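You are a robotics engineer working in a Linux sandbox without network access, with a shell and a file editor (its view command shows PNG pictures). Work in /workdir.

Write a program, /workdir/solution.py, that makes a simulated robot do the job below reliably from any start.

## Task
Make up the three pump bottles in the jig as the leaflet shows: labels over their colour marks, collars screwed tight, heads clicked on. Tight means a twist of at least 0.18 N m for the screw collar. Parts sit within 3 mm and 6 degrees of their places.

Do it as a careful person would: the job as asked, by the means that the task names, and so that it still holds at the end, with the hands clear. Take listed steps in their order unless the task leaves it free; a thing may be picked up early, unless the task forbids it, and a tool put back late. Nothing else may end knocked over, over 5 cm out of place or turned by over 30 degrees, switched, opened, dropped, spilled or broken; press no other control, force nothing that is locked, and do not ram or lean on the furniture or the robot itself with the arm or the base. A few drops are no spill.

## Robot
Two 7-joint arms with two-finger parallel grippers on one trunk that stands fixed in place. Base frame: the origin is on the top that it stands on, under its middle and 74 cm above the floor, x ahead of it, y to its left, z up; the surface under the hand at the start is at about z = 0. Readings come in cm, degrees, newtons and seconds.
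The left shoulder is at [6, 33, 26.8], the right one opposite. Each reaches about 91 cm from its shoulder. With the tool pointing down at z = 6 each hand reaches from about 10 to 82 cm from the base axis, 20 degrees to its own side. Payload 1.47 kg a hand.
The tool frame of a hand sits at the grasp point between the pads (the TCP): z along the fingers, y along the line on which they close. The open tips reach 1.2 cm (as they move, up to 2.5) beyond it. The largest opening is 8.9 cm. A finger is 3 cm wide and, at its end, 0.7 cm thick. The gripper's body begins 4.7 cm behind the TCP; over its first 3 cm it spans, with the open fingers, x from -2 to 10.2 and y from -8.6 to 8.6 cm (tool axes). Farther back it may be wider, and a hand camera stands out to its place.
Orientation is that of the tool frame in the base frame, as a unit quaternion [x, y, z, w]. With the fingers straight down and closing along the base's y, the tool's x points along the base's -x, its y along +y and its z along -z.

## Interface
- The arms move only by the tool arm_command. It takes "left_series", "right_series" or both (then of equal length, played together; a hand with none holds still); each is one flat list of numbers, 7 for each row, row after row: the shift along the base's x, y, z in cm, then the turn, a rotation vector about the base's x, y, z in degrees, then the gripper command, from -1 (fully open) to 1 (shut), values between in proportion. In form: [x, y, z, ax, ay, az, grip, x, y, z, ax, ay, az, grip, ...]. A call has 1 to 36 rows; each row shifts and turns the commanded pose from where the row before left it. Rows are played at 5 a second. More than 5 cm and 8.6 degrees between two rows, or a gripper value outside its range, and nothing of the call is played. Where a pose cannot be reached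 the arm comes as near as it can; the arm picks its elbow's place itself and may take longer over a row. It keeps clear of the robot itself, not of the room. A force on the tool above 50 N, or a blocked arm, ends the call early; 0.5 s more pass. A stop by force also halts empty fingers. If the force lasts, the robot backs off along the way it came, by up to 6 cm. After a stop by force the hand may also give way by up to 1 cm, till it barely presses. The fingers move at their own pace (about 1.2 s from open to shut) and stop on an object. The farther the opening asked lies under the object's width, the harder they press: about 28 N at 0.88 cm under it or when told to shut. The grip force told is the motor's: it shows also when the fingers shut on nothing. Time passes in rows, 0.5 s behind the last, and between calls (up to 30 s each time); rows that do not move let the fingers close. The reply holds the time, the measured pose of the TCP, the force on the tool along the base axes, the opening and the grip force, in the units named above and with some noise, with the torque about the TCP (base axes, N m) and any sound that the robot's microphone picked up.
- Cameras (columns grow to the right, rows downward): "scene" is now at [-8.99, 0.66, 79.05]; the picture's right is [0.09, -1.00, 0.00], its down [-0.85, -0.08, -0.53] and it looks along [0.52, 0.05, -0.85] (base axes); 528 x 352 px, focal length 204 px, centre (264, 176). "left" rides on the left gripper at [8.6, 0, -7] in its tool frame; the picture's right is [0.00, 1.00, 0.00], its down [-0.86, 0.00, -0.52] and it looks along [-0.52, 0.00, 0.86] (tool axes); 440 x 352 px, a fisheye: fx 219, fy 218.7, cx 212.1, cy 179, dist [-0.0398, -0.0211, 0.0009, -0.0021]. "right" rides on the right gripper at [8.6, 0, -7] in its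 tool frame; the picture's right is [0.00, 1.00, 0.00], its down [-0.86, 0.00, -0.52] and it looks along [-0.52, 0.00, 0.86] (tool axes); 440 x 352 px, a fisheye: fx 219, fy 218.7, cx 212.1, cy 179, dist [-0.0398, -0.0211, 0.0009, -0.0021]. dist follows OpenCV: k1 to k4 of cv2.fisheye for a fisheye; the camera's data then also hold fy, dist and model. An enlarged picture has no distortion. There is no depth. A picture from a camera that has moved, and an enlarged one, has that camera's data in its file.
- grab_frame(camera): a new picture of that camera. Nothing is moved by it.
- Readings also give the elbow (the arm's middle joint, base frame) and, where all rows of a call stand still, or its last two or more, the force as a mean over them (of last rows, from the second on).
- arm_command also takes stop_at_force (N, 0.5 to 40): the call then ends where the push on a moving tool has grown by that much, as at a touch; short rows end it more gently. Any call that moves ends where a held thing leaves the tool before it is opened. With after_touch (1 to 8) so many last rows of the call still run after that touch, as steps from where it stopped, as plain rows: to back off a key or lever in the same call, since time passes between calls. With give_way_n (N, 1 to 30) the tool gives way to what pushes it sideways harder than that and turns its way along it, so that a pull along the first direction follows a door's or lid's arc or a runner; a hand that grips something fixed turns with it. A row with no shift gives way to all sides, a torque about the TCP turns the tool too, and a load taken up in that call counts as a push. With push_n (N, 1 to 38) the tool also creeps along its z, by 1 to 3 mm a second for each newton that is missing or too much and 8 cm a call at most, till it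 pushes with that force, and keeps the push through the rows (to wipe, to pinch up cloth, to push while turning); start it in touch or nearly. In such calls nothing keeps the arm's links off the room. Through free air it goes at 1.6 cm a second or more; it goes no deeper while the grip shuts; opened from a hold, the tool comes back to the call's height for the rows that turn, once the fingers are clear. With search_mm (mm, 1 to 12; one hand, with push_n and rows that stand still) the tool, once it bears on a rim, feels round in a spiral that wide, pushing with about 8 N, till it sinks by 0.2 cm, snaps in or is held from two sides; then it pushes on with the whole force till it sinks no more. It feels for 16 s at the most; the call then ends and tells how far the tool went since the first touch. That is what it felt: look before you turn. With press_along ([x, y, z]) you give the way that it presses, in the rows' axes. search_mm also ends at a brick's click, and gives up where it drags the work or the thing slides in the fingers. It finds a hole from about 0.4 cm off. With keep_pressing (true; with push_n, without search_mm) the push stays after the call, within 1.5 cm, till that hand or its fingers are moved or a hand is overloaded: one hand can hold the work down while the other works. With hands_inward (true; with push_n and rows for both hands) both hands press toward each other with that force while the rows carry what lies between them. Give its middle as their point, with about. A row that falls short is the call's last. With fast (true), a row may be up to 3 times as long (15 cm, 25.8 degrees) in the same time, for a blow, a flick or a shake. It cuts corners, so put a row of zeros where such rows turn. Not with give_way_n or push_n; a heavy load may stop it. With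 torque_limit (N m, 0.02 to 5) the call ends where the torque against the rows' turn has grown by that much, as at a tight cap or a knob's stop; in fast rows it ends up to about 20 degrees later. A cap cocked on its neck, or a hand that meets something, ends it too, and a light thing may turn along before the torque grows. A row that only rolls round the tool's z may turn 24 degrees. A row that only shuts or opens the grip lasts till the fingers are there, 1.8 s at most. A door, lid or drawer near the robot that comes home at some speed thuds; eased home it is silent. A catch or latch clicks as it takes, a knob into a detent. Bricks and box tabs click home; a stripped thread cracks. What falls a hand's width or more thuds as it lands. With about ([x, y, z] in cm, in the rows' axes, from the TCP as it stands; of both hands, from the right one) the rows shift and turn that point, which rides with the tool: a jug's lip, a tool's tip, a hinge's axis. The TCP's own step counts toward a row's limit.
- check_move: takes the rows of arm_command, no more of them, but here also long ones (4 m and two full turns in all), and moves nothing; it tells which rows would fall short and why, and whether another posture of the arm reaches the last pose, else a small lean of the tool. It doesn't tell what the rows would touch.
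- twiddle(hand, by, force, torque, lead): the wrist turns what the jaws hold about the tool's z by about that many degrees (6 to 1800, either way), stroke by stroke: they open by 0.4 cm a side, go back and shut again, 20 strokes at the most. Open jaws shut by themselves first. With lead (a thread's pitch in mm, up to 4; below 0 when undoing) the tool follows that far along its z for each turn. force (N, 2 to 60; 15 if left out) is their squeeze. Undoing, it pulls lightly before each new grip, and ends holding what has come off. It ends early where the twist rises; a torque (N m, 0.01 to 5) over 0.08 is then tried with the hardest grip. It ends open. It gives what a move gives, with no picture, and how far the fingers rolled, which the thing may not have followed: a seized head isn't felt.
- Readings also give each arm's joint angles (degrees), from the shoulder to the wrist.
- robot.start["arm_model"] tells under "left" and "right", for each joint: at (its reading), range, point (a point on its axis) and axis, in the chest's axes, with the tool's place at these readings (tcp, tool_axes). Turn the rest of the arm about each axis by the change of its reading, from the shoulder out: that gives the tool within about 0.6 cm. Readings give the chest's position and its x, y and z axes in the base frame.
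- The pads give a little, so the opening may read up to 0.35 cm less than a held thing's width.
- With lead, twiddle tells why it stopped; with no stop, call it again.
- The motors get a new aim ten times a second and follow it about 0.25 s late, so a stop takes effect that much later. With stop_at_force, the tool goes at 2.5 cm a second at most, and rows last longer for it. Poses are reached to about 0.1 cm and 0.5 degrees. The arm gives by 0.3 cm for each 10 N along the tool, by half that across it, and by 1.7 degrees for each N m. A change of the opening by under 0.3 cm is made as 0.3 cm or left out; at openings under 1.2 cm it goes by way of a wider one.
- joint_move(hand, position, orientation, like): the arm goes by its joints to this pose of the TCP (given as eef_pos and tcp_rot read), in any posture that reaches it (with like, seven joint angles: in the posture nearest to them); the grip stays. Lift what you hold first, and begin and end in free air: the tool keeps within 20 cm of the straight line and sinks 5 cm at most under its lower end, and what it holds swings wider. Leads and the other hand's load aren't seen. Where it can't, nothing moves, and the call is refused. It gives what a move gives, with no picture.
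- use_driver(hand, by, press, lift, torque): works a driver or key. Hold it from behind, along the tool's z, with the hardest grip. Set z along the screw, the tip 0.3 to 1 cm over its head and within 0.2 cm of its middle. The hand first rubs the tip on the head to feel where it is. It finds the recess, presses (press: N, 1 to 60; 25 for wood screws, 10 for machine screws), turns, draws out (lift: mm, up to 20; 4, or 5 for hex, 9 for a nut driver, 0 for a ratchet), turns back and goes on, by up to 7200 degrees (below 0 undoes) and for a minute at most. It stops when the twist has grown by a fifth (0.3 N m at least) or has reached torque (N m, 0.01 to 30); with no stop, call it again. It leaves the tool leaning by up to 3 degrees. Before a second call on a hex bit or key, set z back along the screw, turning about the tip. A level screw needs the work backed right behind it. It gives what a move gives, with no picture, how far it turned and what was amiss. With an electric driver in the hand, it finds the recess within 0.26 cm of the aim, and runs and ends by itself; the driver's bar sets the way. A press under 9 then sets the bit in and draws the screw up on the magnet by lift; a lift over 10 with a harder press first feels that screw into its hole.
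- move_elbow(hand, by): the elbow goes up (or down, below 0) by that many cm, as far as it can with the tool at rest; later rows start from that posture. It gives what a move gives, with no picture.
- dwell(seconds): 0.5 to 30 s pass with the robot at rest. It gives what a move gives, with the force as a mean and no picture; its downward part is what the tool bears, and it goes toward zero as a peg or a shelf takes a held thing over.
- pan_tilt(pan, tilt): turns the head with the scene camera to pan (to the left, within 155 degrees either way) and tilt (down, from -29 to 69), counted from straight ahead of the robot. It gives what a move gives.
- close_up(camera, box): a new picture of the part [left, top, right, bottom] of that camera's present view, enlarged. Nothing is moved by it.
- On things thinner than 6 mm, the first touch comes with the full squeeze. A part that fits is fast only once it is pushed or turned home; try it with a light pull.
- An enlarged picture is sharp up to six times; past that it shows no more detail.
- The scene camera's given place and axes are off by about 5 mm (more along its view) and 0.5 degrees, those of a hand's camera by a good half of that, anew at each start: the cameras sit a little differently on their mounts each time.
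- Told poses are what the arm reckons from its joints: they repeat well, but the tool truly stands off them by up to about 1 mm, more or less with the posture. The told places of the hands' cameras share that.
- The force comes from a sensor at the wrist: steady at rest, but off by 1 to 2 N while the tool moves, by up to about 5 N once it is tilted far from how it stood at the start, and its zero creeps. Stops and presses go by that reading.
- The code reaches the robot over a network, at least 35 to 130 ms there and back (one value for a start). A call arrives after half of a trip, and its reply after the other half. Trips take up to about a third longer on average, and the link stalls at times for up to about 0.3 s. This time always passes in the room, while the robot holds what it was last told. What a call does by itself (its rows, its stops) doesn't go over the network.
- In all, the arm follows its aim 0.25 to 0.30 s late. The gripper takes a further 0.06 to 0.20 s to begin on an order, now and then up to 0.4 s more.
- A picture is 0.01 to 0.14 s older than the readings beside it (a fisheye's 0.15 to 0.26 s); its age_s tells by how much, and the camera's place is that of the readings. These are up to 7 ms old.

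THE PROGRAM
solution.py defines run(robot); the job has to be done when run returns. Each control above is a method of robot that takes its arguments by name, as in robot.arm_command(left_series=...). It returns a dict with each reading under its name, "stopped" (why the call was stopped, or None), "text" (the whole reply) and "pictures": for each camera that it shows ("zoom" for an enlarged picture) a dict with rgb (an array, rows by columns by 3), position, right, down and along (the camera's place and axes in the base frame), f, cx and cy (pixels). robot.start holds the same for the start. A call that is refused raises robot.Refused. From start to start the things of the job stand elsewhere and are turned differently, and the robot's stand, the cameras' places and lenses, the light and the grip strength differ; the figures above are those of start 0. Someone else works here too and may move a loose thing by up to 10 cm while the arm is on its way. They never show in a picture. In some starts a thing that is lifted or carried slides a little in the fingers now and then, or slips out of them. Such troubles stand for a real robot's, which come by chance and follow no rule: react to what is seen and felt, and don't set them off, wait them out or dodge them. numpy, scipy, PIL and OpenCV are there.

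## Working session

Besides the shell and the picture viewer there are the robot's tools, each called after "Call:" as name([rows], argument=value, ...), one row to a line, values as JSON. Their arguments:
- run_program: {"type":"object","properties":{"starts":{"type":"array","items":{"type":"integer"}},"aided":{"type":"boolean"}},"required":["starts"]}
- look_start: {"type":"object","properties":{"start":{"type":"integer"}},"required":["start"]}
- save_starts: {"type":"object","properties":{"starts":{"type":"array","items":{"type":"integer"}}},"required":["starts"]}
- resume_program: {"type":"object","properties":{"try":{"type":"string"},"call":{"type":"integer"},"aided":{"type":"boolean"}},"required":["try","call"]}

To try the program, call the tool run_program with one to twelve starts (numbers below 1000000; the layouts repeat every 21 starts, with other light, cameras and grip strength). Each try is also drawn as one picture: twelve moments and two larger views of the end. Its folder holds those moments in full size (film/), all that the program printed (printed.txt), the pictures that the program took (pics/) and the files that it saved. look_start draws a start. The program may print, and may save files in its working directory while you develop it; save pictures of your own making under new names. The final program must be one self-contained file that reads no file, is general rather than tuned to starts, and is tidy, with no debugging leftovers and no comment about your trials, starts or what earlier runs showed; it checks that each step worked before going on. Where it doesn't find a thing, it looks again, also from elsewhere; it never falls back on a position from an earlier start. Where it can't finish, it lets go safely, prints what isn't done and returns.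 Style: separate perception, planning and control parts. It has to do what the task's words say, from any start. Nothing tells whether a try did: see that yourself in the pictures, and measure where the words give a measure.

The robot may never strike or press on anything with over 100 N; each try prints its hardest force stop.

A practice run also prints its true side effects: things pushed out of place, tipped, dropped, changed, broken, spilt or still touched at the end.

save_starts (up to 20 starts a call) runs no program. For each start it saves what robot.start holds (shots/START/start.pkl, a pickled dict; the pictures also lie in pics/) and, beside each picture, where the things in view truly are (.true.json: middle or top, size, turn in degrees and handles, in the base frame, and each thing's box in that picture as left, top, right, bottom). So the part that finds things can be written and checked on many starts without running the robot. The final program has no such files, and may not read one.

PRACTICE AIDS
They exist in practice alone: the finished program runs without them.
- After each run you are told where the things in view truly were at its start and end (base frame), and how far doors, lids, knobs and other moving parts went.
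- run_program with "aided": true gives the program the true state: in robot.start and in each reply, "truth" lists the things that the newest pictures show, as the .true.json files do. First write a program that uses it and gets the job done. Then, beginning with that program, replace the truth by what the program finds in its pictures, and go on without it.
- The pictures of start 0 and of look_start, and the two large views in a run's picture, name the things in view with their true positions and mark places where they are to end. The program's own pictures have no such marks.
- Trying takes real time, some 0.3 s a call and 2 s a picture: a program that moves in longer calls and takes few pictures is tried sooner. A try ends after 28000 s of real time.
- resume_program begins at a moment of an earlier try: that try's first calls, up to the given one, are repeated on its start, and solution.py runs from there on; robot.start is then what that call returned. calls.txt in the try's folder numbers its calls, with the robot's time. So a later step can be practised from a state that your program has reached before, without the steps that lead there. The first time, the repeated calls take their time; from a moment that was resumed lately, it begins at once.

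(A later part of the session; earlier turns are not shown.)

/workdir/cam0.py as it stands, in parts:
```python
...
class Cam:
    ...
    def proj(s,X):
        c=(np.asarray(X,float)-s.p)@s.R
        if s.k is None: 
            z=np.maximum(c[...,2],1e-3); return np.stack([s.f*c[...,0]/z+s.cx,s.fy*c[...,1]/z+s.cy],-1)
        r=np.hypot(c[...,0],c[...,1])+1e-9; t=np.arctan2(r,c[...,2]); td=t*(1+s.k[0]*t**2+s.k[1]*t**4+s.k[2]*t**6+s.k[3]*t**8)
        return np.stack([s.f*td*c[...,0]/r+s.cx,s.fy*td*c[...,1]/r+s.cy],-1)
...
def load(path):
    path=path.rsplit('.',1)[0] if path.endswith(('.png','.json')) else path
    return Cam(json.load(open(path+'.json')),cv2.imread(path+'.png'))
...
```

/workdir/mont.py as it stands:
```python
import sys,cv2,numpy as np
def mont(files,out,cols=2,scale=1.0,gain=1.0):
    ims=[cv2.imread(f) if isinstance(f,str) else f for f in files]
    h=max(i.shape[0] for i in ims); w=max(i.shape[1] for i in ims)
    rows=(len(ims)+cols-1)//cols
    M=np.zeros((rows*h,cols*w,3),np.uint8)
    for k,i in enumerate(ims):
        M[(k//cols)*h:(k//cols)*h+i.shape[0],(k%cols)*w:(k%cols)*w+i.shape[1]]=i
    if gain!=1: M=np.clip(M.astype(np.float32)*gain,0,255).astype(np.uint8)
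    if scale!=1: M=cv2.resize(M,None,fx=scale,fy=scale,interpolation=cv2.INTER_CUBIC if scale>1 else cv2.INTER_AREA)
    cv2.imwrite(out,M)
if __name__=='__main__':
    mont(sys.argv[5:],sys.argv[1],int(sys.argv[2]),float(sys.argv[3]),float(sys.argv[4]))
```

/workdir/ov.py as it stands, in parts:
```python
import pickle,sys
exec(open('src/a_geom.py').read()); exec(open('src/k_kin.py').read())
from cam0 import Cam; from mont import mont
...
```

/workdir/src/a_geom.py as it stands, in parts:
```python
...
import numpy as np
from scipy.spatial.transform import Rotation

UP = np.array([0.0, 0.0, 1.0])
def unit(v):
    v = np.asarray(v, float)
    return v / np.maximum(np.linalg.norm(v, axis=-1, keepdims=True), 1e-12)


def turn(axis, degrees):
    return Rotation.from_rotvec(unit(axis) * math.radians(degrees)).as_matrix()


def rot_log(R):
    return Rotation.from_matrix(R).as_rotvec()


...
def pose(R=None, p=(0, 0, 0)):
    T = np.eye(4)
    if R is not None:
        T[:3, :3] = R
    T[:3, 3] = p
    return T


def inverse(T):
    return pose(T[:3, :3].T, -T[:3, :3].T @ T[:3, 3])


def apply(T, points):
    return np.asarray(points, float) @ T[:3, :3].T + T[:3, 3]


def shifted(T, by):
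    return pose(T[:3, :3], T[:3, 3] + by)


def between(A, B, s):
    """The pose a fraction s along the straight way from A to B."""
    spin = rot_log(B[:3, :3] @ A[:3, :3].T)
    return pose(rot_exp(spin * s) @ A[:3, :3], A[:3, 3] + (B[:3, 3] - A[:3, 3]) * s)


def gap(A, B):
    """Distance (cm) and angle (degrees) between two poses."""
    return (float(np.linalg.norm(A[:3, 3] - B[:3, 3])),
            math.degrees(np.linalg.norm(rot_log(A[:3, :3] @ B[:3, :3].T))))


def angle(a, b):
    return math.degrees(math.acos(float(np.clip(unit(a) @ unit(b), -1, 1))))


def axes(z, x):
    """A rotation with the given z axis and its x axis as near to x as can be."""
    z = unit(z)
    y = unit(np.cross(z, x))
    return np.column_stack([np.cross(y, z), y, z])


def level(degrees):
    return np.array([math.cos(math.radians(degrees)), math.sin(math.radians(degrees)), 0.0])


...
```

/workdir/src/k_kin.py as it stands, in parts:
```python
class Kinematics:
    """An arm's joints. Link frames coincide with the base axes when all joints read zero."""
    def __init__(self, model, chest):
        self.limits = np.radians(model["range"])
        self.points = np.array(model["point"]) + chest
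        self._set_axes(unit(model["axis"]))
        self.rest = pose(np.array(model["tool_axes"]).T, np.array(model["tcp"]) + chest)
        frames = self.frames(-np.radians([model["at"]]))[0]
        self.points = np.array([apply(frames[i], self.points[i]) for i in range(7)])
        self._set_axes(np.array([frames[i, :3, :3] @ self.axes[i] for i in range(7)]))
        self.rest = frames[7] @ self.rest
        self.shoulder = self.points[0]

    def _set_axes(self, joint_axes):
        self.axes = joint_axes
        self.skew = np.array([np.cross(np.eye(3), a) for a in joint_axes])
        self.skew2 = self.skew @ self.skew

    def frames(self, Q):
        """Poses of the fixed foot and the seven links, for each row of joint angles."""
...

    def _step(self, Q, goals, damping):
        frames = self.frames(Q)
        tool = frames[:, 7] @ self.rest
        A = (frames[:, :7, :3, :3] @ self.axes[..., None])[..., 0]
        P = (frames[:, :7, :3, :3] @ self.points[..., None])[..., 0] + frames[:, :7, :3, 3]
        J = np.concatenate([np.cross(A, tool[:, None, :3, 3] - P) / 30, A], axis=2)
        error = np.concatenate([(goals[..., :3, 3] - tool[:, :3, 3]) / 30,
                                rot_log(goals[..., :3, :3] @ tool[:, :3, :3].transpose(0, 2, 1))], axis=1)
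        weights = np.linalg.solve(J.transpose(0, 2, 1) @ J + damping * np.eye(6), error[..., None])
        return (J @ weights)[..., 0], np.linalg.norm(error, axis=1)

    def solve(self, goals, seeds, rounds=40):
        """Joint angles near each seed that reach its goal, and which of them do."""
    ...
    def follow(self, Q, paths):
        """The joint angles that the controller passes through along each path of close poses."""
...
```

View /workdir/v/a.png

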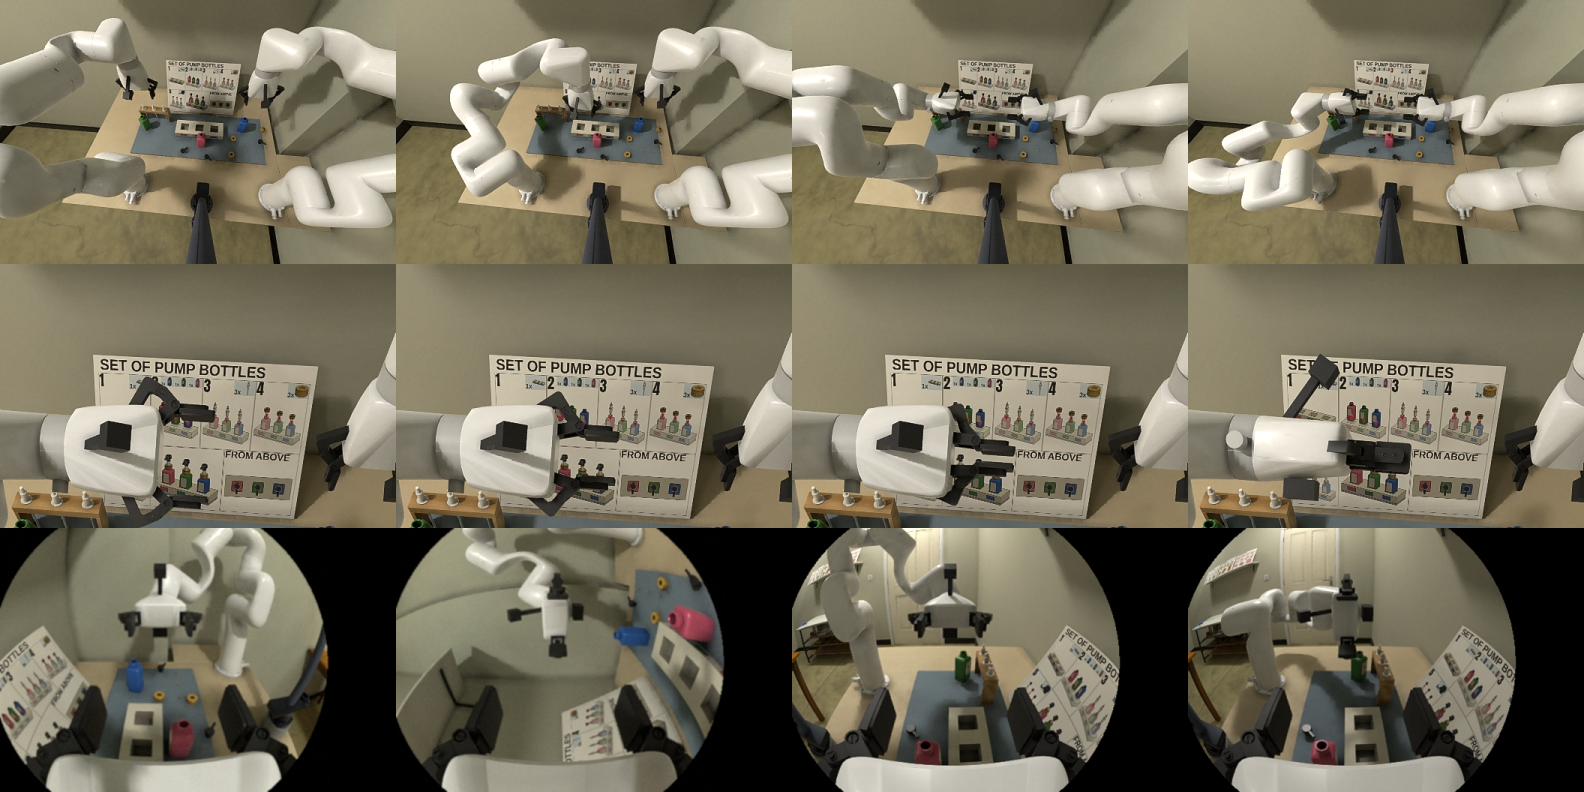

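```bash
cd /workdir && grep -n -i -E "stroke|rolled" runs/009_start17/printed.txt | cut -c1-400 | head; cat > src/b_world.py <<'E'


# ---------------------------------------------------------------------------------------------
# What the things of the job are like. Lengths are in cm.
# ---------------------------------------------------------------------------------------------

class Piece:
    """A convex body of level rings (z, radius[, straight half length in x, and in y])."""

    def __init__(self, *rings, at=(0.0, 0.0)):
        rings = np.array([(*r, 0, 0)[:4] for r in rings], float)
        around = (np.arange(32) + 0.5) * np.pi / 16
        circle = np.column_stack([np.cos(around), np.sin(around)])
        outline = at + rings[:, 1, None, None] * circle + rings[:, None, 2:] * np.sign(circle)
        heights = np.broadcast_to(rings[:, 0, None, None], (len(rings), 32, 1))
        self.points = np.unique(np.concatenate([outline, heights], axis=2).reshape(-1, 3), axis=0)
        widest = rings[np.argmax(rings[:, 1] + rings[:, 2])]
        self.corner = widest[1]
        self.half = np.append(widest[2:] + widest[1], np.ptp(rings[:, 0]) / 2)
        self.centre = np.append(at, rings[:, 0].min() + self.half[2])


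def block(xs, ys, zs):
    half = (np.ptp(xs) / 2, np.ptp(ys) / 2)
    return Piece((zs[0], 0, *half), (zs[1], 0, *half), at=(np.mean(xs), np.mean(ys)))


class Thing:
    """Pieces at a pose in the base frame."""

    def __init__(self, name, pieces, T):
        self.name, self.pieces, self.T = name, pieces, T

    def points(self, T=None):
        return apply(self.T if T is None else T, np.vstack([p.points for p in self.pieces]))


BOARD_TOP, JIG_TOP, POCKET_FLOOR, RACK_TOP = 0.9, 5.3, 2.3, 10.3
POCKET_HALF = 2.3
POCKET_PLACES = (8.5, 0.0, -8.5)
RACK_PLACES = ((7.0, 21.0), (7.0, 27.0), (7.0, 33.0))
COLOURS = ("pink", "green", "blue")

# The work place in the bench frame, whose origin lies on the table under the middle of the jig.
BOARD_SPAN = ((-17.0, 13.0), (-37.0, 37.0))
TABLE_SPANS = (((-44.5, 35.5), (-44.0, 60.5)), ((-44.5, -9.5), (-61.5, -44.0)))
FIXTURES = {
    "table": [block(*span, (-9, 0)) for span in TABLE_SPANS],
    "board": [block(*BOARD_SPAN, (-1, BOARD_TOP))],
    "pegs": [Piece((0, 0.25), (1.7, 0.25), at=(-10.0, y)) for y in (-21.0, -27.0, -33.0)],
    "jig": [block((-4.5, 4.5), (-13.5, 13.5), (BOARD_TOP, JIG_TOP))],
    "rack": [block((5.0, 9.0), (18.0, 36.0), (BOARD_TOP, RACK_TOP))],
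    "walls": [block((-9, 60), (-90, -45.5), (-80, 200)), block((-120, 0), (-90, -62), (-80, 200)),
              block((37, 60), (-90, 150), (-80, 200)), block((12, 40), (-50, 150), (61, 90)),
              block((23, 40), (-50, 150), (49, 62))],
}
LEAFLET_FOOT, LEAFLET_LEAN, LEAFLET_HALF, LEAFLET_LENGTH = 15.5, 27.0, 21.0, 29.7
LEAFLET = [block((0, 0.5), (-LEAFLET_HALF, LEAFLET_HALF), (0, LEAFLET_LENGTH))]
LEAFLET_PROP = [block((0, 14), (-LEAFLET_HALF, LEAFLET_HALF), (0, LEAFLET_LENGTH))]


class Kind:
    """A kind of part. Its frame has z up as it is mounted and x toward its label or spout.

    It is held by its sides, which lie `width` apart over the heights `sides`; `seat` is the
    height of its frame when it is mounted.
    """

    def __init__(self, name, pieces, width, sides, seat):
        self.name, self.pieces, self.width, self.sides, self.seat = name, pieces, width, sides, seat
        self.points = np.vstack([p.points for p in pieces])
        self.bottom, self.top = self.points[:, 2].min(), self.points[:, 2].max()
        self.middle = np.array([0.0, 0.0, (self.bottom + self.top) / 2])
        self.size = np.linalg.norm(self.points - self.middle, axis=1).max()


BOTTLE = Kind("bottle", [Piece((0, 0.6, 1.6, 1.6), (8.3, 0.6, 1.6, 1.6), (9.3, 1.2)),
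                         Piece((9.3, 1.2), (10.6, 1.2), (10.8, 1.1))],
              width=4.4, sides=(0.5, 8.3), seat=POCKET_FLOOR)
INSERT = Kind("insert", [Piece((0, 1.15), (0.2, 1.15)), Piece((0.2, 0.68), (2.3, 0.68), (2.4, 0.55)),
                         Piece((2.4, 0.35), (3.5, 0.35), (3.6, 0.27)),
                         Piece((-3.3, 0.2), (-2.5, 0.75), (0, 0.75)), Piece((-8.8, 0.2), (-3.3, 0.2))],
              width=1.36, sides=(0.2, 2.3), seat=13.1)
COLLAR = Kind("collar", [Piece((0, 1.6), (1.6, 1.6), (1.8, 1.5))], width=3.15, sides=(0.0, 1.6), seat=11.8)
HEAD = Kind("head", [Piece((1.2, 1.2), (1.3, 1.3), (2.3, 1.3), (2.5, 1.15)), Piece((0, 0.82), (1.2, 0.82)),
                     Piece((1.6, 0.1, 1.2, 0.3), (2.35, 0.1, 1.2, 0.3), at=(2.1, 0.0))],
            width=2.6, sides=(1.3, 2.3), seat=15.5)


class Part(Thing):
    def __init__(self, kind, T, colour=None):
        super().__init__(f"{colour} {kind.name}" if colour else kind.name, kind.pieces, T)
        self.kind, self.colour = kind, colour
        self.mounted = False

    @property
    def middle(self):
        return apply(self.T, self.kind.middle)


class World:
    """What is known of the bench and the parts on it."""

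    def __init__(self, bench):
        self.bench = bench
        self.leaflet = None
        self.parts = []
        self.surveyed = False

    def fixtures(self):
        things = [Thing(name, pieces, self.bench) for name, pieces in FIXTURES.items()]
        return things + [Thing("post", pieces, T) for pieces, T in POST]

    def obstacles(self):
        things = self.fixtures() + self.parts
        if self.leaflet is not None:
            things.append(Thing("leaflet", LEAFLET_PROP, self.leaflet))
        if not self.surveyed:
            things.append(Thing("unseen", [block((-22, 35), (-60, 60), (0, 14))], self.bench))
        return things

    def ground(self, points):
        """Height of the table or board under points of the base frame."""
        local = apply(inverse(self.bench), points)
        return np.where(within(local, BOARD_SPAN), BOARD_TOP, 0.0)

    def on_table(self, points, margin=0.0):
        local = apply(inverse(self.bench), points)
        return np.any([within(local, span, margin) for span in TABLE_SPANS], axis=0)


def within(points, span, margin=0.0):
    return np.all([(points[..., i] > low + margin) & (points[..., i] < high - margin)
                   for i, (low, high) in enumerate(span)], axis=0)


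# ---------------------------------------------------------------------------------------------
# What the robot is like.
# ---------------------------------------------------------------------------------------------

WIDEST = 8.9
POST = [([Piece((0, 5.0), (1.5, 5.0)), block((-3, 3), (-3, 3), (0, 12))], pose()),
        ([block((-3, 3), (-3, 3), (0, 70))], pose(turn((0, 1, 0), -12), (0, 0, 8)))]

# Capsules round the left arm with all joints at zero, from its foot: link, two ends, radius.
LINKS = [(0, (0, 0, 2), (0, 0, 14), 6.0), (1, (0, 0, 16), (0, 0, 27), 5.4),
         (2, (0, -7.5, 26.8), (0, -7.5, 42), 5.0), (2, (0, -7.5, 42), (0, 0, 42), 5.0),
         (3, (0, 0, 44), (1, -1, 53), 4.8), (3, (5.25, -2, 56.1), (5.25, 6.5, 56.1), 5.0),
         (4, (5.25, 6.5, 56.1), (-2.5, 6.5, 65.5), 4.9), (4, (-2.5, 6.5, 65.5), (-2.5, 0, 65.5), 4.7),
         (4, (-2.5, 0, 65.5), (-2.5, 0, 76), 4.4), (5, (-2.5, 1, 77), (-2.5, 7, 84), 3.8),
         (5, (-2.5, 7, 84), (-2.5, 6.5, 90.4), 4.0), (6, (-2.5, 4, 90.4), (-2.5, 0, 90.4), 4.2),
         (6, (-2.5, 0, 90.4), (-10.6, 0, 89.9), 4.3), (6, (-10.1, 0, 90.4), (-10.1, 0, 99), 4.1)]
LENS = np.array([8.6, 0.0, -7.0])


def beads(a, b, radius, spacing=0.8):
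    """Spheres (x, y, z, radius) in a row from a to b."""
    count = math.ceil(math.dist(a, b) / (radius * spacing)) + 1
    return np.column_stack([np.linspace(a, b, count), np.full(count, radius)])


def finger_reach(width):
    """How far the finger tips reach beyond the tool's centre point at an opening."""
    return math.sqrt(5.5 ** 2 - (width / 2 - 0.9) ** 2) - 2.99


def hand_spheres(width):
    """Spheres round the gripper and its camera, in the tool frame."""
    y, tip = width / 2, finger_reach(width)
    finger = [beads((-1.15, y + 0.4, z), (1.15, y + 0.4, z), 0.4, 2) for z in tip - 0.4 - 0.85 * np.arange(5)]
    finger += [np.array([(x, y + 0.35, tip - 0.15, 0.15) for x in (-1.35, 1.35)]),
               beads((0, y + 0.7, tip - 1.8), (0, y + 0.9, tip - 4.2), 0.7, 1.5)]
    for x in (-0.5, 0.5):
        finger += [beads((x, y + 1.2, tip - 5.2), (x, y + 3.0, tip - 7.8), 1.15, 1.4),
                   beads((x, y + 0.6, tip - 5.3), (x, 2.0, -6.0), 0.9, 2.0)]
    finger += [beads((0, y + 3.0, tip - 7.8), (0, 4.5, -9.0), 1.2, 1.4)]
    finger = np.vstack(finger)
    body = [beads((0, -3.2, z), (0, 3.2, z), r) for z, r in ((-6.7, 2.1), (-8.5, 2.9))]
    body += [beads((0, -1.8, z), (0, 1.8, z), 3.8) for z in (-11.0, -14.0)]
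    body += [np.array([(0, 0, -17.5, 4.2), (0, 5.3, -18, 1.6), (-4.2, 0, -10, 2.5), (9.2, 0, -8.3, 2.1)]),
             beads((4, 0, -12.3), (8, 0, -9.3), 1.0, 1.5)]
    return np.vstack([finger, finger * (1, -1, 1, 1)] + body)
E
cat > lib.py <<'E'
import glob,pickle,json,sys,time
exec(''.join(open(f).read() for f in sorted(glob.glob('/workdir/src/*.py'))))
from mont import mont
np.set_printoptions(precision=2,suppress=True,linewidth=170)
def P(f): return pickle.load(open(f,'rb'))
E
cat > t1.py <<'E'
from lib import *
from cam0 import Cam
def draw(d,bench,sc=1.5,hand=True,leaf=None):
    c=Cam(d['pic']); im=cv2.resize(np.ascontiguousarray(d['pic']['rgb'][...,::-1]),None,fx=sc,fy=sc,interpolation=cv2.INTER_CUBIC); im=np.clip(im*1.4,0,255).astype(np.uint8)
    W=World(bench)
    ths=[t for t in W.fixtures() if t.name in('post','rack','pegs','jig')]
    if leaf is not None: ths.append(Thing('l',LEAFLET,leaf))
    for t in ths:
        for p in t.pieces:
            X=apply(t.T,p.points); X=np.vstack([X*(1-s)+X[np.random.RandomState(k).permutation(len(X))]*s for k in range(30) for s in (0,.3,.6)])
            X=X[unit(X-c.p)@c.R[:,2]>.3]
            if len(X)>3: cv2.polylines(im,[cv2.convexHull(((c.proj(X)+.5)*sc).astype(np.int32))],True,(0,0,255),1)
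    if hand:
      for h in('left','right'):
        s=d['state']; T=pose(Rotation.from_quat(s[h+'_tcp_rot']).as_matrix(),s[h+'_eef_pos']); S=hand_spheres(s[h+'_grip_width'])
        m=np.zeros(im.shape[:2],np.uint8)
        for X,r in zip(apply(T,S[:,:3]),S[:,3]):
            if (X-c.p)@c.R[:,2]<r+1: continue
            Y=X+unit(np.random.RandomState(0).randn(200,3))*r
            cv2.fillConvexPoly(m,cv2.convexHull(((c.proj(Y)+.5)*sc).astype(np.int32)),1)
        cv2.drawContours(im,cv2.findContours(m,cv2.RETR_LIST,cv2.CHAIN_APPROX_NONE)[0],-1,(0,200,0),1)
    return im
if __name__=='__main__':
  b=pose(None,(39,4.5,0)); leaf=b@pose(turn((0,1,0),LEAFLET_LEAN),(15,0.7,0))
  b5=pose(None,(34,-20.5,0))
  mont([draw(P(f'runs/006_start0/{n}.pkl'),b,1.0,leaf=leaf) for n in ('s4','s5','s7','l2','r2','r3')]+[draw(P(f'runs/007_start5/h{n}.pkl'),b5,1.0) for n in (1,9,22)],'v/a.png',3)
E
python3 t1.py
```

```text
5:    [39.06, -13.84, 15.17] F [0.2, -0.1, -0.5] M [0.01, 0.04, -0.01] w 4.6 0.0 ['fingers rolled: 720.0', 'strokes: 6']
7:    [39.13, -14.03, 15.0] F [-0.2, -0.2, -0.5] M [0.04, -0.01, -0.01] w 4.6 0.0 ['fingers rolled: 178.0', 'strokes: 4', 'stopped: the twist at the wrist rose to the torque asked for']
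9:    [39.12, -14.0, 14.98] F [0.4, 0.1, -0.1] M [-0.02, 0.07, -0.01] w 4.69 0.1 ['fingers rolled: 2.0', 'strokes: 2', 'stopped: the twist at the wrist rose to the torque asked for']
```

View /workdir/v/a.png

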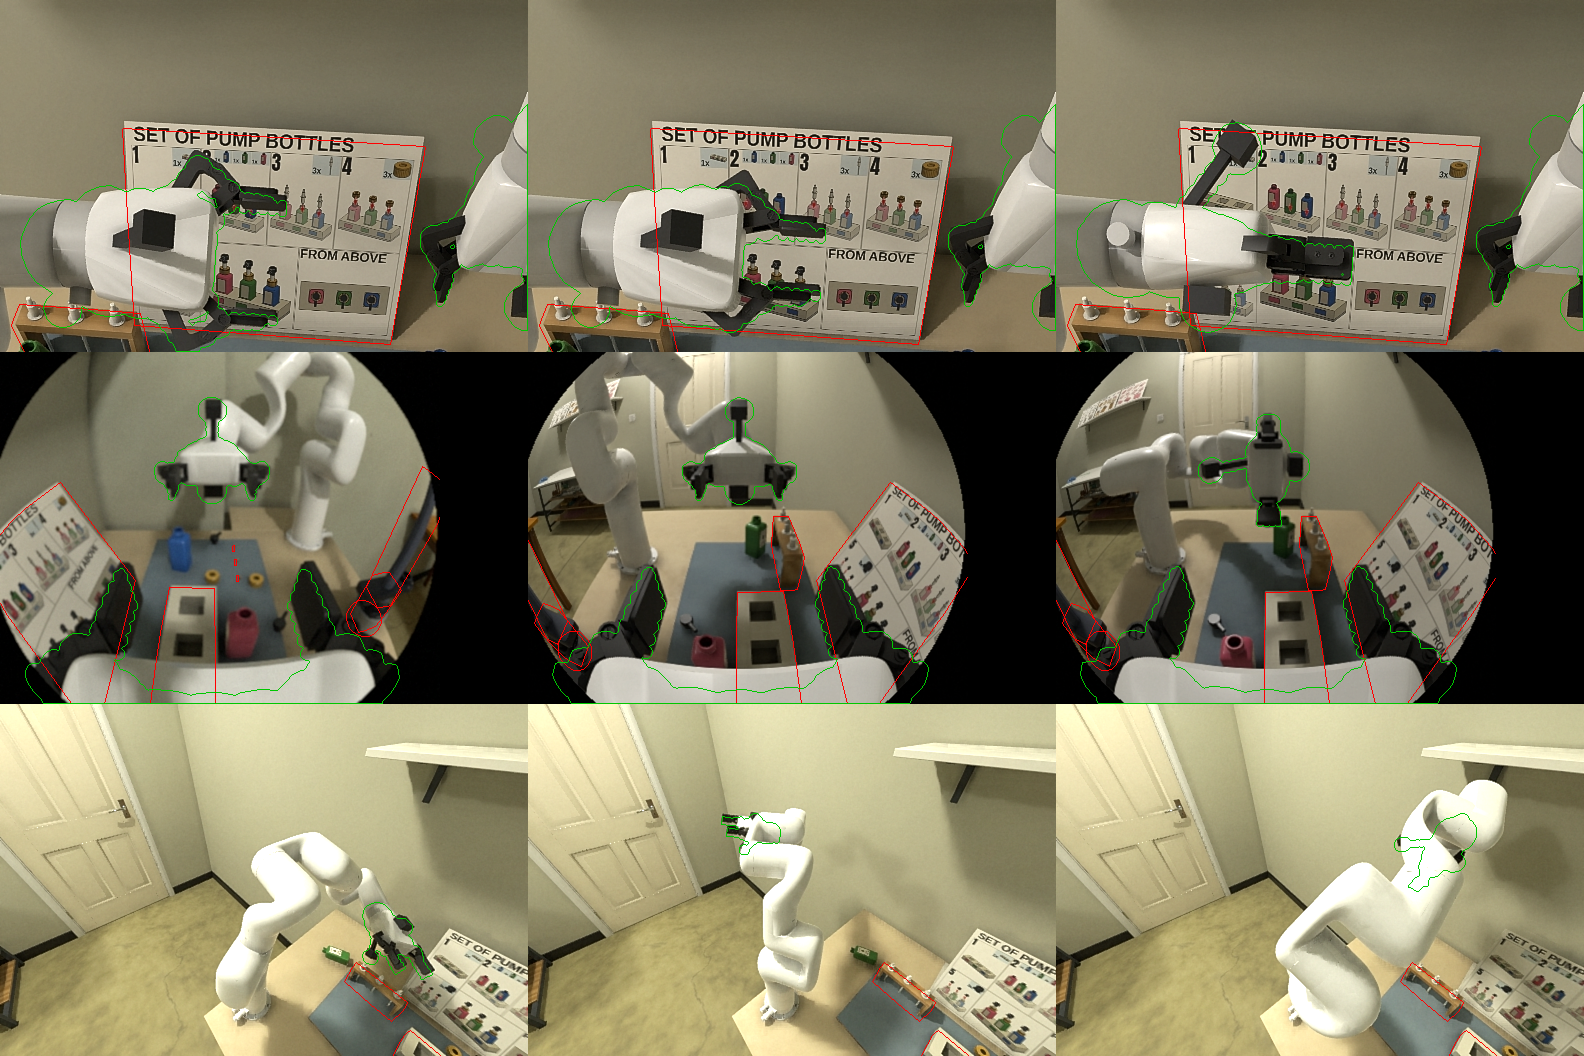

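```bash
cd /workdir && df -h . | tail -1 && head -20 runs/008_start17/calls.txt | cut -c1-200 && cat runs/008_start17/pics/005_zoom.json && python3 - <<'E'
import pickle
st=pickle.load(open('shots/0/start.pkl','rb'))
print(st.keys()); print({k:v for k,v in st['pictures']['left'].items() if k!='rgb'}); print({k:v for k,v in st['pictures']['scene'].items() if k!='rgb'})
d=pickle.load(open('runs/008_start17/b0.pkl','rb')); print({k:v for k,v in d['pic'].items() if k!='rgb'}); print(d['state'])
E
grep -n -i -E "grab|close_up" runs/008_start17/calls.txt | head -5 | cut -c1-200
```

```text
/dev/vda        252G  1.6G   80G   2% /
1 3.7 s joint_move
2 7.9 s joint_move
3 10.0 s arm_command
4 10.1 s close_up
5 11.5 s arm_command
6 12.9 s arm_command
7 14.9 s arm_command
8 14.9 s grab_frame
9 16.2 s arm_command
10 20.4 s arm_command
11 21.5 s arm_command
12 24.2 s arm_command
13 25.4 s arm_command
14 26.8 s arm_command
15 26.9 s close_up
16 27.0 s grab_frame
17 30.0 s arm_command
18 32.5 s arm_command
19 34.9 s arm_command
20 35.0 s close_up
{"position": [34.91, -6.18, 26.88], "right": [0.7662, -0.6425, 0.0026], "down": [-0.5496, -0.6532, 0.5209], "along": [-0.333, -0.4005, -0.8537], "f": 386.6, "cx": 220.6, "cy": 292.9, "age_s": 0.222}dict_keys(['stopped', 'text', 'time', 'left_eef_pos', 'left_tcp_rot', 'left_force', 'left_wrist_torque', 'left_grip_width', 'left_grasp_force', 'left_joint angles', 'left_elbow', 'right_eef_pos', 'right_tcp_rot', 'right_force', 'right_wrist_torque', 'right_grip_width', 'right_grasp_force', 'right_joint angles', 'right_elbow', 'chest position', 'chest axes', 'head pan, tilt', 'pictures', 'arm_model'])
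{'position': array([26.77, 16.68, 39.66]), 'right': array([8.0e-04, 1.0e+00, 2.7e-03]), 'down': array([ 0.8551, -0.0021,  0.5185]), 'along': array([ 0.5185,  0.0019, -0.8551]), 'f': 219.0, 'cx': 212.1, 'cy': 179.0, 'fy': 218.7, 'dist': array([-0.0398, -0.0211,  0.0009, -0.0021]), 'model': 'fisheye', 'age_s': 0.259}
{'position': array([-8.99,  0.66, 79.05]), 'right': array([ 0.0939, -0.9956,  0.    ]), 'down': array([-0.8472, -0.0799, -0.5253]), 'along': array([ 0.523 ,  0.0493, -0.8509]), 'f': 204.5, 'cx': 264.0, 'cy': 176.0, 'age_s': 0.03}
{'position': array([34.91, -6.18, 26.88]), 'right': array([ 0.7662, -0.6425,  0.0026]), 'down': array([-0.5496, -0.6532,  0.5209]), 'along': array([-0.333 , -0.4005, -0.8537]), 'f': 386.6, 'cx': 220.6, 'cy': 292.9, 'age_s': 0.222}
{'stopped': None, 'text': "time: 10.0\nleft_eef_pos: [35.05, 30.04, 30.02]\nleft_tcp_rot: [1.0, -0.002, 0.0, 0.001]\nleft_force: [0.2, 0.0, -0.1]\nleft_wrist_torque: [0.01, 0.03, 0.01]\nleft_grip_width: 8.89\nleft_grasp_force: 0.2\nleft_joint angles: [4.9, -37.1, 0.7, 137.6, 0.5, 79.5, 5.1]\nleft_elbow: [-7.51, 34.11, 53.29]\nright_eef_pos: [29.37, -12.92, 19.98]\nright_tcp_rot: [0.906, 0.423, -0.001, 0.002]\nright_force: [-0.2, 0.1, 0.0]\nright_wrist_torque: [-0.01, -0.03, 0.01]\nright_grip_width: 8.89\nright_grasp_force: 0.1\nright_joint angles: [33.2, -30.7, 7.0, 149.8, 3.8, 60.9, -12.6]\nright_elbow: [-3.1, -38.22, 54.72]\nright joints allow a turn about the tool's z of: [230.0, -230.0]\nchest position: [-0.0, -0.01, 26.81]\nchest axes: [[1.0, 0.0, 0.0], [0.0, 1.0, 0.0], [0.0, 0.0, 1.0]]\nhead pan, tilt: [-9.0, 61.0]", 'time': 10.0, 'left_eef_pos': [35.05, 30.04, 30.02], 'left_tcp_rot': [1.0, -0.002, 0.0, 0.001], 'left_force': [0.2, 0.0, -0.1], 'left_wrist_torque': [0.01, 0.03, 0.01], 'left_grip_width':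 8.89, 'left_grasp_force': 0.2, 'left_joint angles': [4.9, -37.1, 0.7, 137.6, 0.5, 79.5, 5.1], 'left_elbow': [-7.51, 34.11, 53.29], 'right_eef_pos': [29.37, -12.92, 19.98], 'right_tcp_rot': [0.906, 0.423, -0.001, 0.002], 'right_force': [-0.2, 0.1, 0.0], 'right_wrist_torque': [-0.01, -0.03, 0.01], 'right_grip_width': 8.89, 'right_grasp_force': 0.1, 'right_joint angles': [33.2, -30.7, 7.0, 149.8, 3.8, 60.9, -12.6], 'right_elbow': [-3.1, -38.22, 54.72], "right joints allow a turn about the tool's z of": [230.0, -230.0], 'chest position': [-0.0, -0.01, 26.81], 'chest axes': [[1.0, 0.0, 0.0], [0.0, 1.0, 0.0], [0.0, 0.0, 1.0]], 'head pan, tilt': [-9.0, 61.0]}
4:4 10.1 s close_up
8:8 14.9 s grab_frame
15:15 26.9 s close_up
16:16 27.0 s grab_frame
20:20 35.0 s close_up
```

```bash
cd /workdir && python3 - <<'E'
import re
s=open('src/b_world.py').read()
s=s.replace('''    body += [beads((0, -1.8, z)''','''    body += [beads((x, -3.9, -5.8), (x, 3.9, -5.8), 1.1, 1.5) for x in (-1.1, 1.1)]
    body += [beads((0, -1.8, z)''')
open('src/b_world.py','w').write(s)
s=open('src/k_kin.py').read()
s='''

# ---------------------------------------------------------------------------------------------
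# Planning: where the arms can go without touching anything.
# ---------------------------------------------------------------------------------------------

'''+s.replace('''        self.shoulder = self.points[0]
''','''        self.shoulder = self.points[0]
        self.side = math.copysign(1, self.shoulder[1] - chest[1])
        rows = [(link, beads(np.multiply(a, (1, self.side, 1)), np.multiply(b, (1, self.side, 1)), radius))
                for link, a, b, radius in LINKS]
        self.link_of = np.concatenate([np.full(len(spheres), link) for link, spheres in rows])
        self.links = np.vstack([spheres for _, spheres in rows])
        self.links[:, :2] += self.shoulder[:2]
''').replace('''    def _step(self''','''    def spheres(self, Q, hand):
        """Spheres round the links and then those of `hand`, for each row of joint angles."""
        frames = self.frames(Q)
        F = frames[:, self.link_of]
        links = np.empty((len(Q), len(self.links), 4))
        links[..., :3] = (F[..., :3, :3] @ self.links[:, :3, None])[..., 0] + F[..., :3, 3]
        links[..., 3] = self.links[:, 3]
        return np.concatenate([links, carried(frames[:, 7] @ self.rest, hand)], axis=1)

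    def _step(self''')
open('src/k_kin.py','w').write(s)
s=open('src/a_geom.py').read()
s=s.replace('''def shifted(T, by):''','''def carried(poses, spheres):
    """Spheres (x, y, z, radius) of one frame, with that frame at each of the poses."""
    centres = spheres[:, :3] @ np.swapaxes(poses[..., :3, :3], -1, -2) + poses[..., None, :3, 3]
    return np.concatenate([centres, np.broadcast_to(spheres[:, 3:], (*centres.shape[:-1], 1))], axis=-1)


def shifted(T, by):''').replace('''from scipy.spatial.transform import Rotation
''','''from scipy.sparse.csgraph import dijkstra
from scipy.spatial.distance import cdist
from scipy.spatial.transform import Rotation
''')
open('src/a_geom.py','w').write(s)
E
cat > src/l_plan.py <<'E'


class Space:
    """Distances from spheres to a set of things, up to FAR."""

    FAR = 5.0

    def __init__(self, things):
        self.solids = []
        for thing in things:
            for piece in thing.pieces:
                R = thing.T[:3, :3]
                self.solids.append((apply(thing.T, piece.centre), R, np.abs(R) @ piece.half, piece))

    def clearance(self, spheres):
        """The least gap of each set of spheres along the last but one axis; negative on overlap."""
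        flat = spheres.reshape(-1, 4)
        x, y, z, radius = np.ascontiguousarray(flat.T)
        reach = radius + self.FAR
        gaps = np.full(len(flat), self.FAR)
        for centre, R, extent, piece in self.solids:
            near = np.flatnonzero(np.abs(z - centre[2]) < extent[2] + reach)
            near = near[np.abs(y[near] - centre[1]) < extent[1] + reach[near]]
            near = near[np.abs(x[near] - centre[0]) < extent[0] + reach[near]]
            if len(near):
                q = np.abs((flat[near, :3] - centre) @ R) - piece.half
                across = self._box(q[:, 0] + piece.corner, q[:, 1] + piece.corner) - piece.corner
                gaps[near] = np.minimum(gaps[near], self._box(across, q[:, 2]) - radius[near])
        return gaps.reshape(spheres.shape[:-1]).min(axis=-1)

    @staticmethod
    def _box(a, b):
        return np.hypot(np.maximum(a, 0), np.maximum(b, 0)) + np.minimum(np.maximum(a, b), 0)


def sphere_gaps(sets, others):
    """The least gap between each set of spheres and one other set."""
    flat = sets.reshape(-1, 4)
    gaps = (cdist(flat[:, :3], others[:, :3]) - others[:, 3]).min(axis=1) - flat[:, 3]
    return gaps.reshape(sets.shape[:-1]).min(axis=-1)


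def straight(poses, steps):
    """The given poses with evenly spaced ones in between."""
    return np.array([poses[0]] + [between(A, B, (k + 1) / steps) for A, B in zip(poses, poses[1:]) for k in range(steps)])


class Station:
    """A posture from which an arm's tool can follow some poses in straight lines."""

    def __init__(self, arm, poses, trace, cost):
        self.arm, self.poses, self.trace, self.cost = arm, poses, trace, cost


class Planner:
    """Finds postures and routes for one arm at a time."""

    HAND_BULK = np.array([(0, 0, -15, 4.5), (0, 0, -9, 5.5), (9, 0, -8.3, 2.2), (0, 4.5, -4, 4.0), (0, -4.5, -4, 4.0)])

    def __init__(self, world, arms):
        self.world, self.arms = world, arms
        self.random = np.random.default_rng(0)

    def other(self, arm):
        return next(a for a in self.arms if a is not arm)

    def space(self, without=()):
        return Space([t for t in self.world.obstacles() if t not in without and t.name not in without])

    def link_clearance(self, arm, Q, space):
        """The least gap between the arm's links and the room, its own body or the other arm's foot."""
        kin, other = arm.kin, self.other(arm).kin
        spheres = kin.spheres(Q, self.HAND_BULK)
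        link = np.append(kin.link_of, np.full(len(self.HAND_BULK), 7))
        gaps = space.clearance(spheres[:, (link > 1) & (link < 7)])
        gaps = np.minimum(gaps, sphere_gaps(spheres[:, link > 1], other.links[other.link_of < 2]) - 2)
        for outer, inner in ((link >= 5, link <= 2), (link == 7, (link == 3) | (link == 4))):
            a, b = spheres[:, outer, None], spheres[:, None, inner]
            own = np.linalg.norm(a[..., :3] - b[..., :3], axis=-1) - a[..., 3] - b[..., 3]
            gaps = np.minimum(gaps, own.min(axis=(1, 2)) + 0.5)
        return gaps

    def seeds(self, arm, goals):
        kin = arm.kin
        wrists = goals[:, :3, 3] - 22 * goals[:, :3, 2] - kin.shoulder
        heading = np.degrees(np.arctan2(wrists[:, 1], wrists[:, 0])) * kin.axes[0, 2]
        shapes = np.array([(-swivel, -15, swivel, 110, roll, 75, 0) for swivel in (0, -35, 35) for roll in (0, -90, 90)]
                          + [(-swivel, 25, -swivel, 70, 0, 80, 0) for swivel in (-40, 40)]
                          + [(0, -15, 0, 110, 0, -20, 0)], float)
        seeds = np.repeat(shapes[None], len(goals), axis=0)
        seeds[..., 0] += heading[:, None]
        return np.concatenate([np.radians(seeds), np.broadcast_to(arm.joints, (len(goals), 1, 7))], axis=1)

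    def stations(self, arm, courses, space, steps=3):
        """For each list of tool poses the best station, or None. The hand itself is not checked."""
        kin = arm.kin
        paths = np.array([straight(poses, steps) for poses in courses])
        seeds = self.seeds(arm, paths[:, 0])
        owner = np.repeat(np.arange(len(paths)), seeds.shape[1])
        Q, good = kin.solve(paths[owner, 0], seeds.reshape(-1, 7))
        good &= kin.slack(Q) > 6
        found = [None] * len(paths)
        if not good.any():
            return found
        owner = owner[good]
        traces, good = kin.follow(Q[good], paths[owner])
        slack = kin.slack(traces).min(axis=1)
        good &= slack > 6
        if not good.any():
            return found
        owner, traces, slack = owner[good], traces[good], slack[good]
        gaps = self.link_clearance(arm, traces.reshape(-1, 7), space).reshape(len(traces), -1).min(axis=1)
        J = np.degrees(traces)
        costs = (np.maximum(0, 30 - slack) / 20 + np.maximum(0, 4 - gaps) / 2
                 + np.maximum(0, 45 - J[..., 3].min(axis=1)) / 25
                 + np.maximum(0, 25 - np.abs(J[..., 5]).min(axis=1)) / 20
                 + 0.3 * (J[:, 0, 2] / 70) ** 2 + 0.3 * (J[:, 0, 4] / 100) ** 2
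                 + np.ptp(J, axis=1).max(axis=1) / 100
                 + np.abs(J[:, 0] - np.degrees(arm.joints)).sum(axis=1) / 800)
        for k in np.argsort(-costs):
            if gaps[k] > 1.2:
                found[owner[k]] = Station(arm, courses[owner[k]], traces[k], costs[k])
        return found

    def best_station(self, arms, courses, costs, space, batch=24):
        """The cheapest station of any of the arms for any of the courses, or None."""
        order, best = np.argsort(costs, kind="stable"), None
        for first in range(0, len(order), batch):
            chosen = order[first:first + batch]
            if best and costs[chosen[0]] + 0.4 > best.cost:
                break
            for arm in arms:
                for k, station in zip(chosen, self.stations(arm, [courses[k] for k in chosen], space)):
                    if station:
                        station.cost += costs[k]
                        best = station if not best or station.cost < best.cost else best
        return best

    def viewpoint(self, arms, target, distance, azimuth_cost=None, slants=(27, 42), beyond=None):
        """A station from which a hand's camera has a clear view of a point.

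        azimuth_cost rates the direction in which the camera stands off from the point.
        """
        sight = np.array([-LENS[0], 0.0, math.sqrt(distance ** 2 - LENS[0] ** 2)])
        poses, costs = [], []
        for azimuth, slant, roll in itertools.product(range(0, 360, 20), slants, (0, -40, 40, -90, 90, 180)):
            out = level(azimuth) * math.sin(math.radians(slant)) + UP * math.cos(math.radians(slant))
            R = turn(out, roll) @ axes(-out, UP) @ axes(sight, (0, 0, -1)).T
            poses.append(pose(R, target + distance * out - R @ LENS))
            costs.append(angle(R[:, 2], -UP) / 50 + (azimuth_cost(azimuth) if azimuth_cost else 0))
        poses, costs = np.array(poses), np.array(costs)
        space = self.space()
        lenses = poses[:, :3, :3] @ LENS + poses[:, :3, 3]
        rays = target + unit(lenses - target)[:, None] * np.linspace(1, distance, 16)[:, None]
        hidden = self.space([beyond, "unseen"]).clearance(np.concatenate([rays, np.zeros((*rays.shape[:2], 1))], axis=2))
        costs += 3.0 * (hidden < 0.1) + np.maximum(0, 1 - hidden)
        free = (space.clearance(carried(poses, hand_spheres(WIDEST))) > 2.0) & np.isfinite(costs)
        return self.best_station(arms, poses[free, None], costs[free], space)

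    def rest(self, arm, busy=None):
        """A station near the arm's own shoulder, away from the spheres `busy` of the other arm."""
        kin, space = arm.kin, self.space()
        courses, costs = [], []
        for heading, radius, height in itertools.product((20, 0, 45, 80, 120, -25), (26, 34), (6, 18, 30)):
            out = level(heading * kin.side)
            courses.append([pose(axes(-UP + out * height / 30, out), kin.shoulder + radius * out + height * UP)])
            costs.append(abs(heading - 20) / 100 + radius / 30 + height / 40)
        options = [(station.cost + cost, k, station)
                   for k, (station, cost) in enumerate(zip(self.stations(arm, courses, space), costs)) if station]
        for margin in (9, 5):
            for _, _, station in sorted(options):
                spheres = kin.spheres(station.trace[:1], arm.load())
                moving = spheres[:, np.append(kin.link_of, np.full(len(arm.load()), 7)) > 1]
                if space.clearance(moving)[0] > 3 and (busy is None or sphere_gaps(moving, busy)[0] > margin):
                    return station
        return None

    def route(self, arm, goal):
        """Joint angles to pass through on a free way to `goal`, or None."""
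        kin, other, start = arm.kin, self.other(arm), arm.joints
        space, load = self.space([arm.held]), arm.load()
        standing = other.kin.spheres(other.joints[None], other.load())[0]

        def clearance(Q):
            hand = carried(kin.tool(Q), load)
            body = kin.spheres(Q, self.HAND_BULK)[:, np.count_nonzero(kin.link_of < 2):]
            return np.min([space.clearance(hand), self.link_clearance(arm, Q, space),
                           sphere_gaps(body, standing) - 2], axis=0)

        ends = np.array([start, goal])
        end_gaps, end_tools = clearance(ends) - 0.15, kin.tool(ends)

        def free(Q):
            away = cdist(kin.tool(Q)[:, :3, 3], end_tools[:, :3, 3])
            return clearance(Q) > np.minimum(2.5, (end_gaps + 0.2 * away).min(axis=1))

        def passable(a, b):
            count = int(np.degrees(np.abs(b - a) @ (1.2, 1.2, 1, 1, 0.6, 0.6, 0.3)) / 4) + 3
            return free(np.linspace(a, b, count)).all()

        raised = np.array([shifted(T, lift * UP) for lift in (6, 14) for T in end_tools])
        lifted, good = kin.solve(raised, np.vstack([ends, ends]))
        nodes, known = np.vstack([ends, lifted[good]]), {}
        for spread in (0.0, 0.2, 0.4, 0.6, 0.9):
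            if spread:
                share = self.random.uniform(-0.1, 1.1, (60, 1))
                extra = start + share * (goal - start) + self.random.normal(0, spread, (60, 7))
                extra = extra[kin.slack(extra) > 8]
                nodes = np.vstack([nodes, extra[free(extra)][:25]]) if len(extra) else nodes
            way = self._search(nodes, known, passable)
            if way:
                return [q for a, b in zip(way, way[1:]) for q in self._split(kin, nodes[a], nodes[b])]
        return None

    @staticmethod
    def _search(nodes, known, passable, budget=120):
        """The shortest way from node 0 to node 1, checking links only as they are needed."""
        lengths = cdist(*[nodes * (1.2, 1.2, 1, 1, 0.6, 0.6, 0.4)] * 2) + 0.3
        for _ in range(budget):
            for (a, b), good in known.items():
                if not good:
                    lengths[a, b] = lengths[b, a] = 0
            before = dijkstra(lengths, indices=1, return_predecessors=True)[1]
            way = [0]
            while way[-1] > 1 or len(way) == 1:
                way.append(before[way[-1]])
            if way[-1] < 0:
                return None
            for link in zip(way, way[1:]):
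                if link not in known:
                    known[link] = passable(*nodes[list(link)])
                if not known[link]:
                    break
            else:
                return way
        return None

    def _split(self, kin, a, b):
        """Cuts a joint-space line into stretches whose tool paths are straight enough for joint_move."""
        tips = kin.tool(np.linspace(a, b, 9))[:, :3, 3]
        bend = np.linalg.norm(tips - np.linspace(tips[0], tips[-1], 9), axis=1).max()
        if bend < 12 and tips[:, 2].min() > min(tips[0, 2], tips[-1, 2]) - 2.5:
            return [b]
        return self._split(kin, a, (a + b) / 2) + self._split(kin, (a + b) / 2, b)
E
cat > src/m_control.py <<'E'


# ---------------------------------------------------------------------------------------------
# Control: the arms and their grippers.
# ---------------------------------------------------------------------------------------------

class Setback(Exception):
    """A step has not worked and can be tried anew."""


class Link:
    """The connection to the robot, with its latest readings."""

    def __init__(self, robot):
        self.robot = robot
        self.readings = dict(robot.start)
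        self.settled = True

    def call(self, control, **arguments):
        try:
            reply = getattr(self.robot, control)(**arguments)
        except self.robot.Refused as refusal:
            raise Setback(f"{control} was refused: {refusal}") from None
        self.readings.update(reply)
        if control not in ("grab_frame", "close_up"):
            self.settled = control == "dwell"
        return reply

    def settle(self):
        if not self.settled:
            self.call("dwell", seconds=0.5)


class Arm:
    def __init__(self, link, name):
        self.link, self.name = link, name
        self.kin = Kinematics(link.readings["arm_model"][name], np.array(link.readings["chest position"]))
        self.opening = min(self.width, WIDEST)
        self.held, self.grasp = None, None

    def _reading(self, what):
        return np.array(self.link.readings[f"{self.name}_{what}"], float)

    @property
    def tool(self):
        return pose(Rotation.from_quat(self._reading("tcp_rot")).as_matrix(), self._reading("eef_pos"))

    @property
    def joints(self):
        return np.radians(self._reading("joint angles"))

    @property
    def width(self):
        return float(self._reading("grip_width"))

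    @property
    def force(self):
        return self._reading("force")

    def load(self):
        """Spheres round the hand and the part in it, in the tool frame."""
        spheres = hand_spheres(self.width)
        return spheres if self.held is None else np.vstack([spheres, carried(self.grasp, self.held.kind.spheres)])

    def _play(self, rows, **options):
        grip = float(np.clip(1 - 2 * self.opening / WIDEST, -1, 1))
        series = [float(v) for row in rows for v in (*row, grip)]
        return self.link.call("arm_command", **{f"{self.name}_series": series}, **options)

    def set_opening(self, width):
        self.opening = width
        return self._play([np.zeros(6)])

    def line(self, goal, step=2.0, **options):
        """Moves the tool straight to a pose, `step` cm a row; returns the last reply."""
        start = self.tool
        distance, degrees = gap(start, goal)
        count = max(1, math.ceil(max(distance / step, degrees / 6)))
        row = np.append(goal[:3, 3] - start[:3, 3], np.degrees(rot_log(goal[:3, :3] @ start[:3, :3].T))) / count
        for first in range(0, count, 36):
            reply = self._play([row] * min(36, count - first), **options)
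            if reply["stopped"]:
                break
        return reply

    def place(self, goal, tolerance=0.04):
        """Brings the tool to a pose through free air and takes out what error is left."""
        for _ in range(4):
            self.line(goal)
            self.link.settle()
            distance, degrees = gap(self.tool, goal)
            if distance < tolerance and degrees < 0.3:
                return
        if distance > 0.2 or degrees > 1.5:
            raise Setback(f"the {self.name} hand stays {distance:.1f} cm and {degrees:.0f} degrees off its aim")

    def travel(self, route):
        for q in route:
            T = self.kin.tool(q[None])[0]
            reply = self.link.call("joint_move", hand=self.name, position=T[:3, 3].tolist(),
                                   orientation=Rotation.from_matrix(T[:3, :3]).as_quat().tolist(),
                                   like=np.degrees(q).tolist())
            if reply["stopped"] or gap(self.tool, T)[0] > 1.5:
                raise Setback(f"the {self.name} arm was stopped on its way: {reply['stopped']}")


class Mover:
    """Takes one arm to a station while the other keeps out of its way."""

    def __init__(self, planner):
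        self.planner = planner
        self.resting = set()

    def go(self, station):
        arm, other = station.arm, self.planner.other(station.arm)
        busy = arm.kin.spheres(station.trace[::2], Planner.HAND_BULK).reshape(-1, 4)
        standing = other.kin.spheres(other.joints[None], Planner.HAND_BULK)[:, np.count_nonzero(other.kin.link_of < 2):]
        if other not in self.resting or sphere_gaps(standing, busy)[0] < 5:
            self.park(other, busy)
        self.resting.discard(arm)
        self._travel(station)

    def park(self, arm, busy=None):
        station = self.planner.rest(arm, busy)
        if station is None:
            raise Setback(f"the {arm.name} arm has no place to wait")
        self._travel(station)
        self.resting.add(arm)

    def _travel(self, station):
        route = self.planner.route(station.arm, station.trace[0])
        if route is None:
            raise Setback(f"the {station.arm.name} arm finds no free way")
        station.arm.travel(route)
E
python3 - <<'E'
s=open('/workdir/src/b_world.py').read()
i=s.index('def beads'); j=s.index('def finger_reach')
b=s[i:j]; s=s[:i]+s[j:]
s=s.replace('class Thing:',b+'class Thing:')
s=s.replace('''        self.size = np.linalg.norm(self.points - self.middle, axis=1).max()
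''','''        self.size = np.linalg.norm(self.points - self.middle, axis=1).max()
        self.spheres = np.vstack([piece.spheres() for piece in pieces])
''')
s=s.replace('''

def block(xs''','''
    def spheres(self):
        """Spheres that roughly cover the piece."""
        longest = np.argmax(self.half)
        radius = np.linalg.norm(np.delete(self.half, longest)) * 0.9
        along = np.eye(3)[longest] * max(self.half[longest] - radius / 2, 0)
        return beads(self.centre - along, self.centre + along, radius, 1.2)


def block(xs''')
open('/workdir/src/b_world.py','w').write(s)
E
python3 -c "
from lib import *
print(len(hand_spheres(5)),[len(k.spheres) for k in (BOTTLE,INSERT,COLLAR,HEAD)])"
```

```text
120 [5, 32, 2, 9]
```

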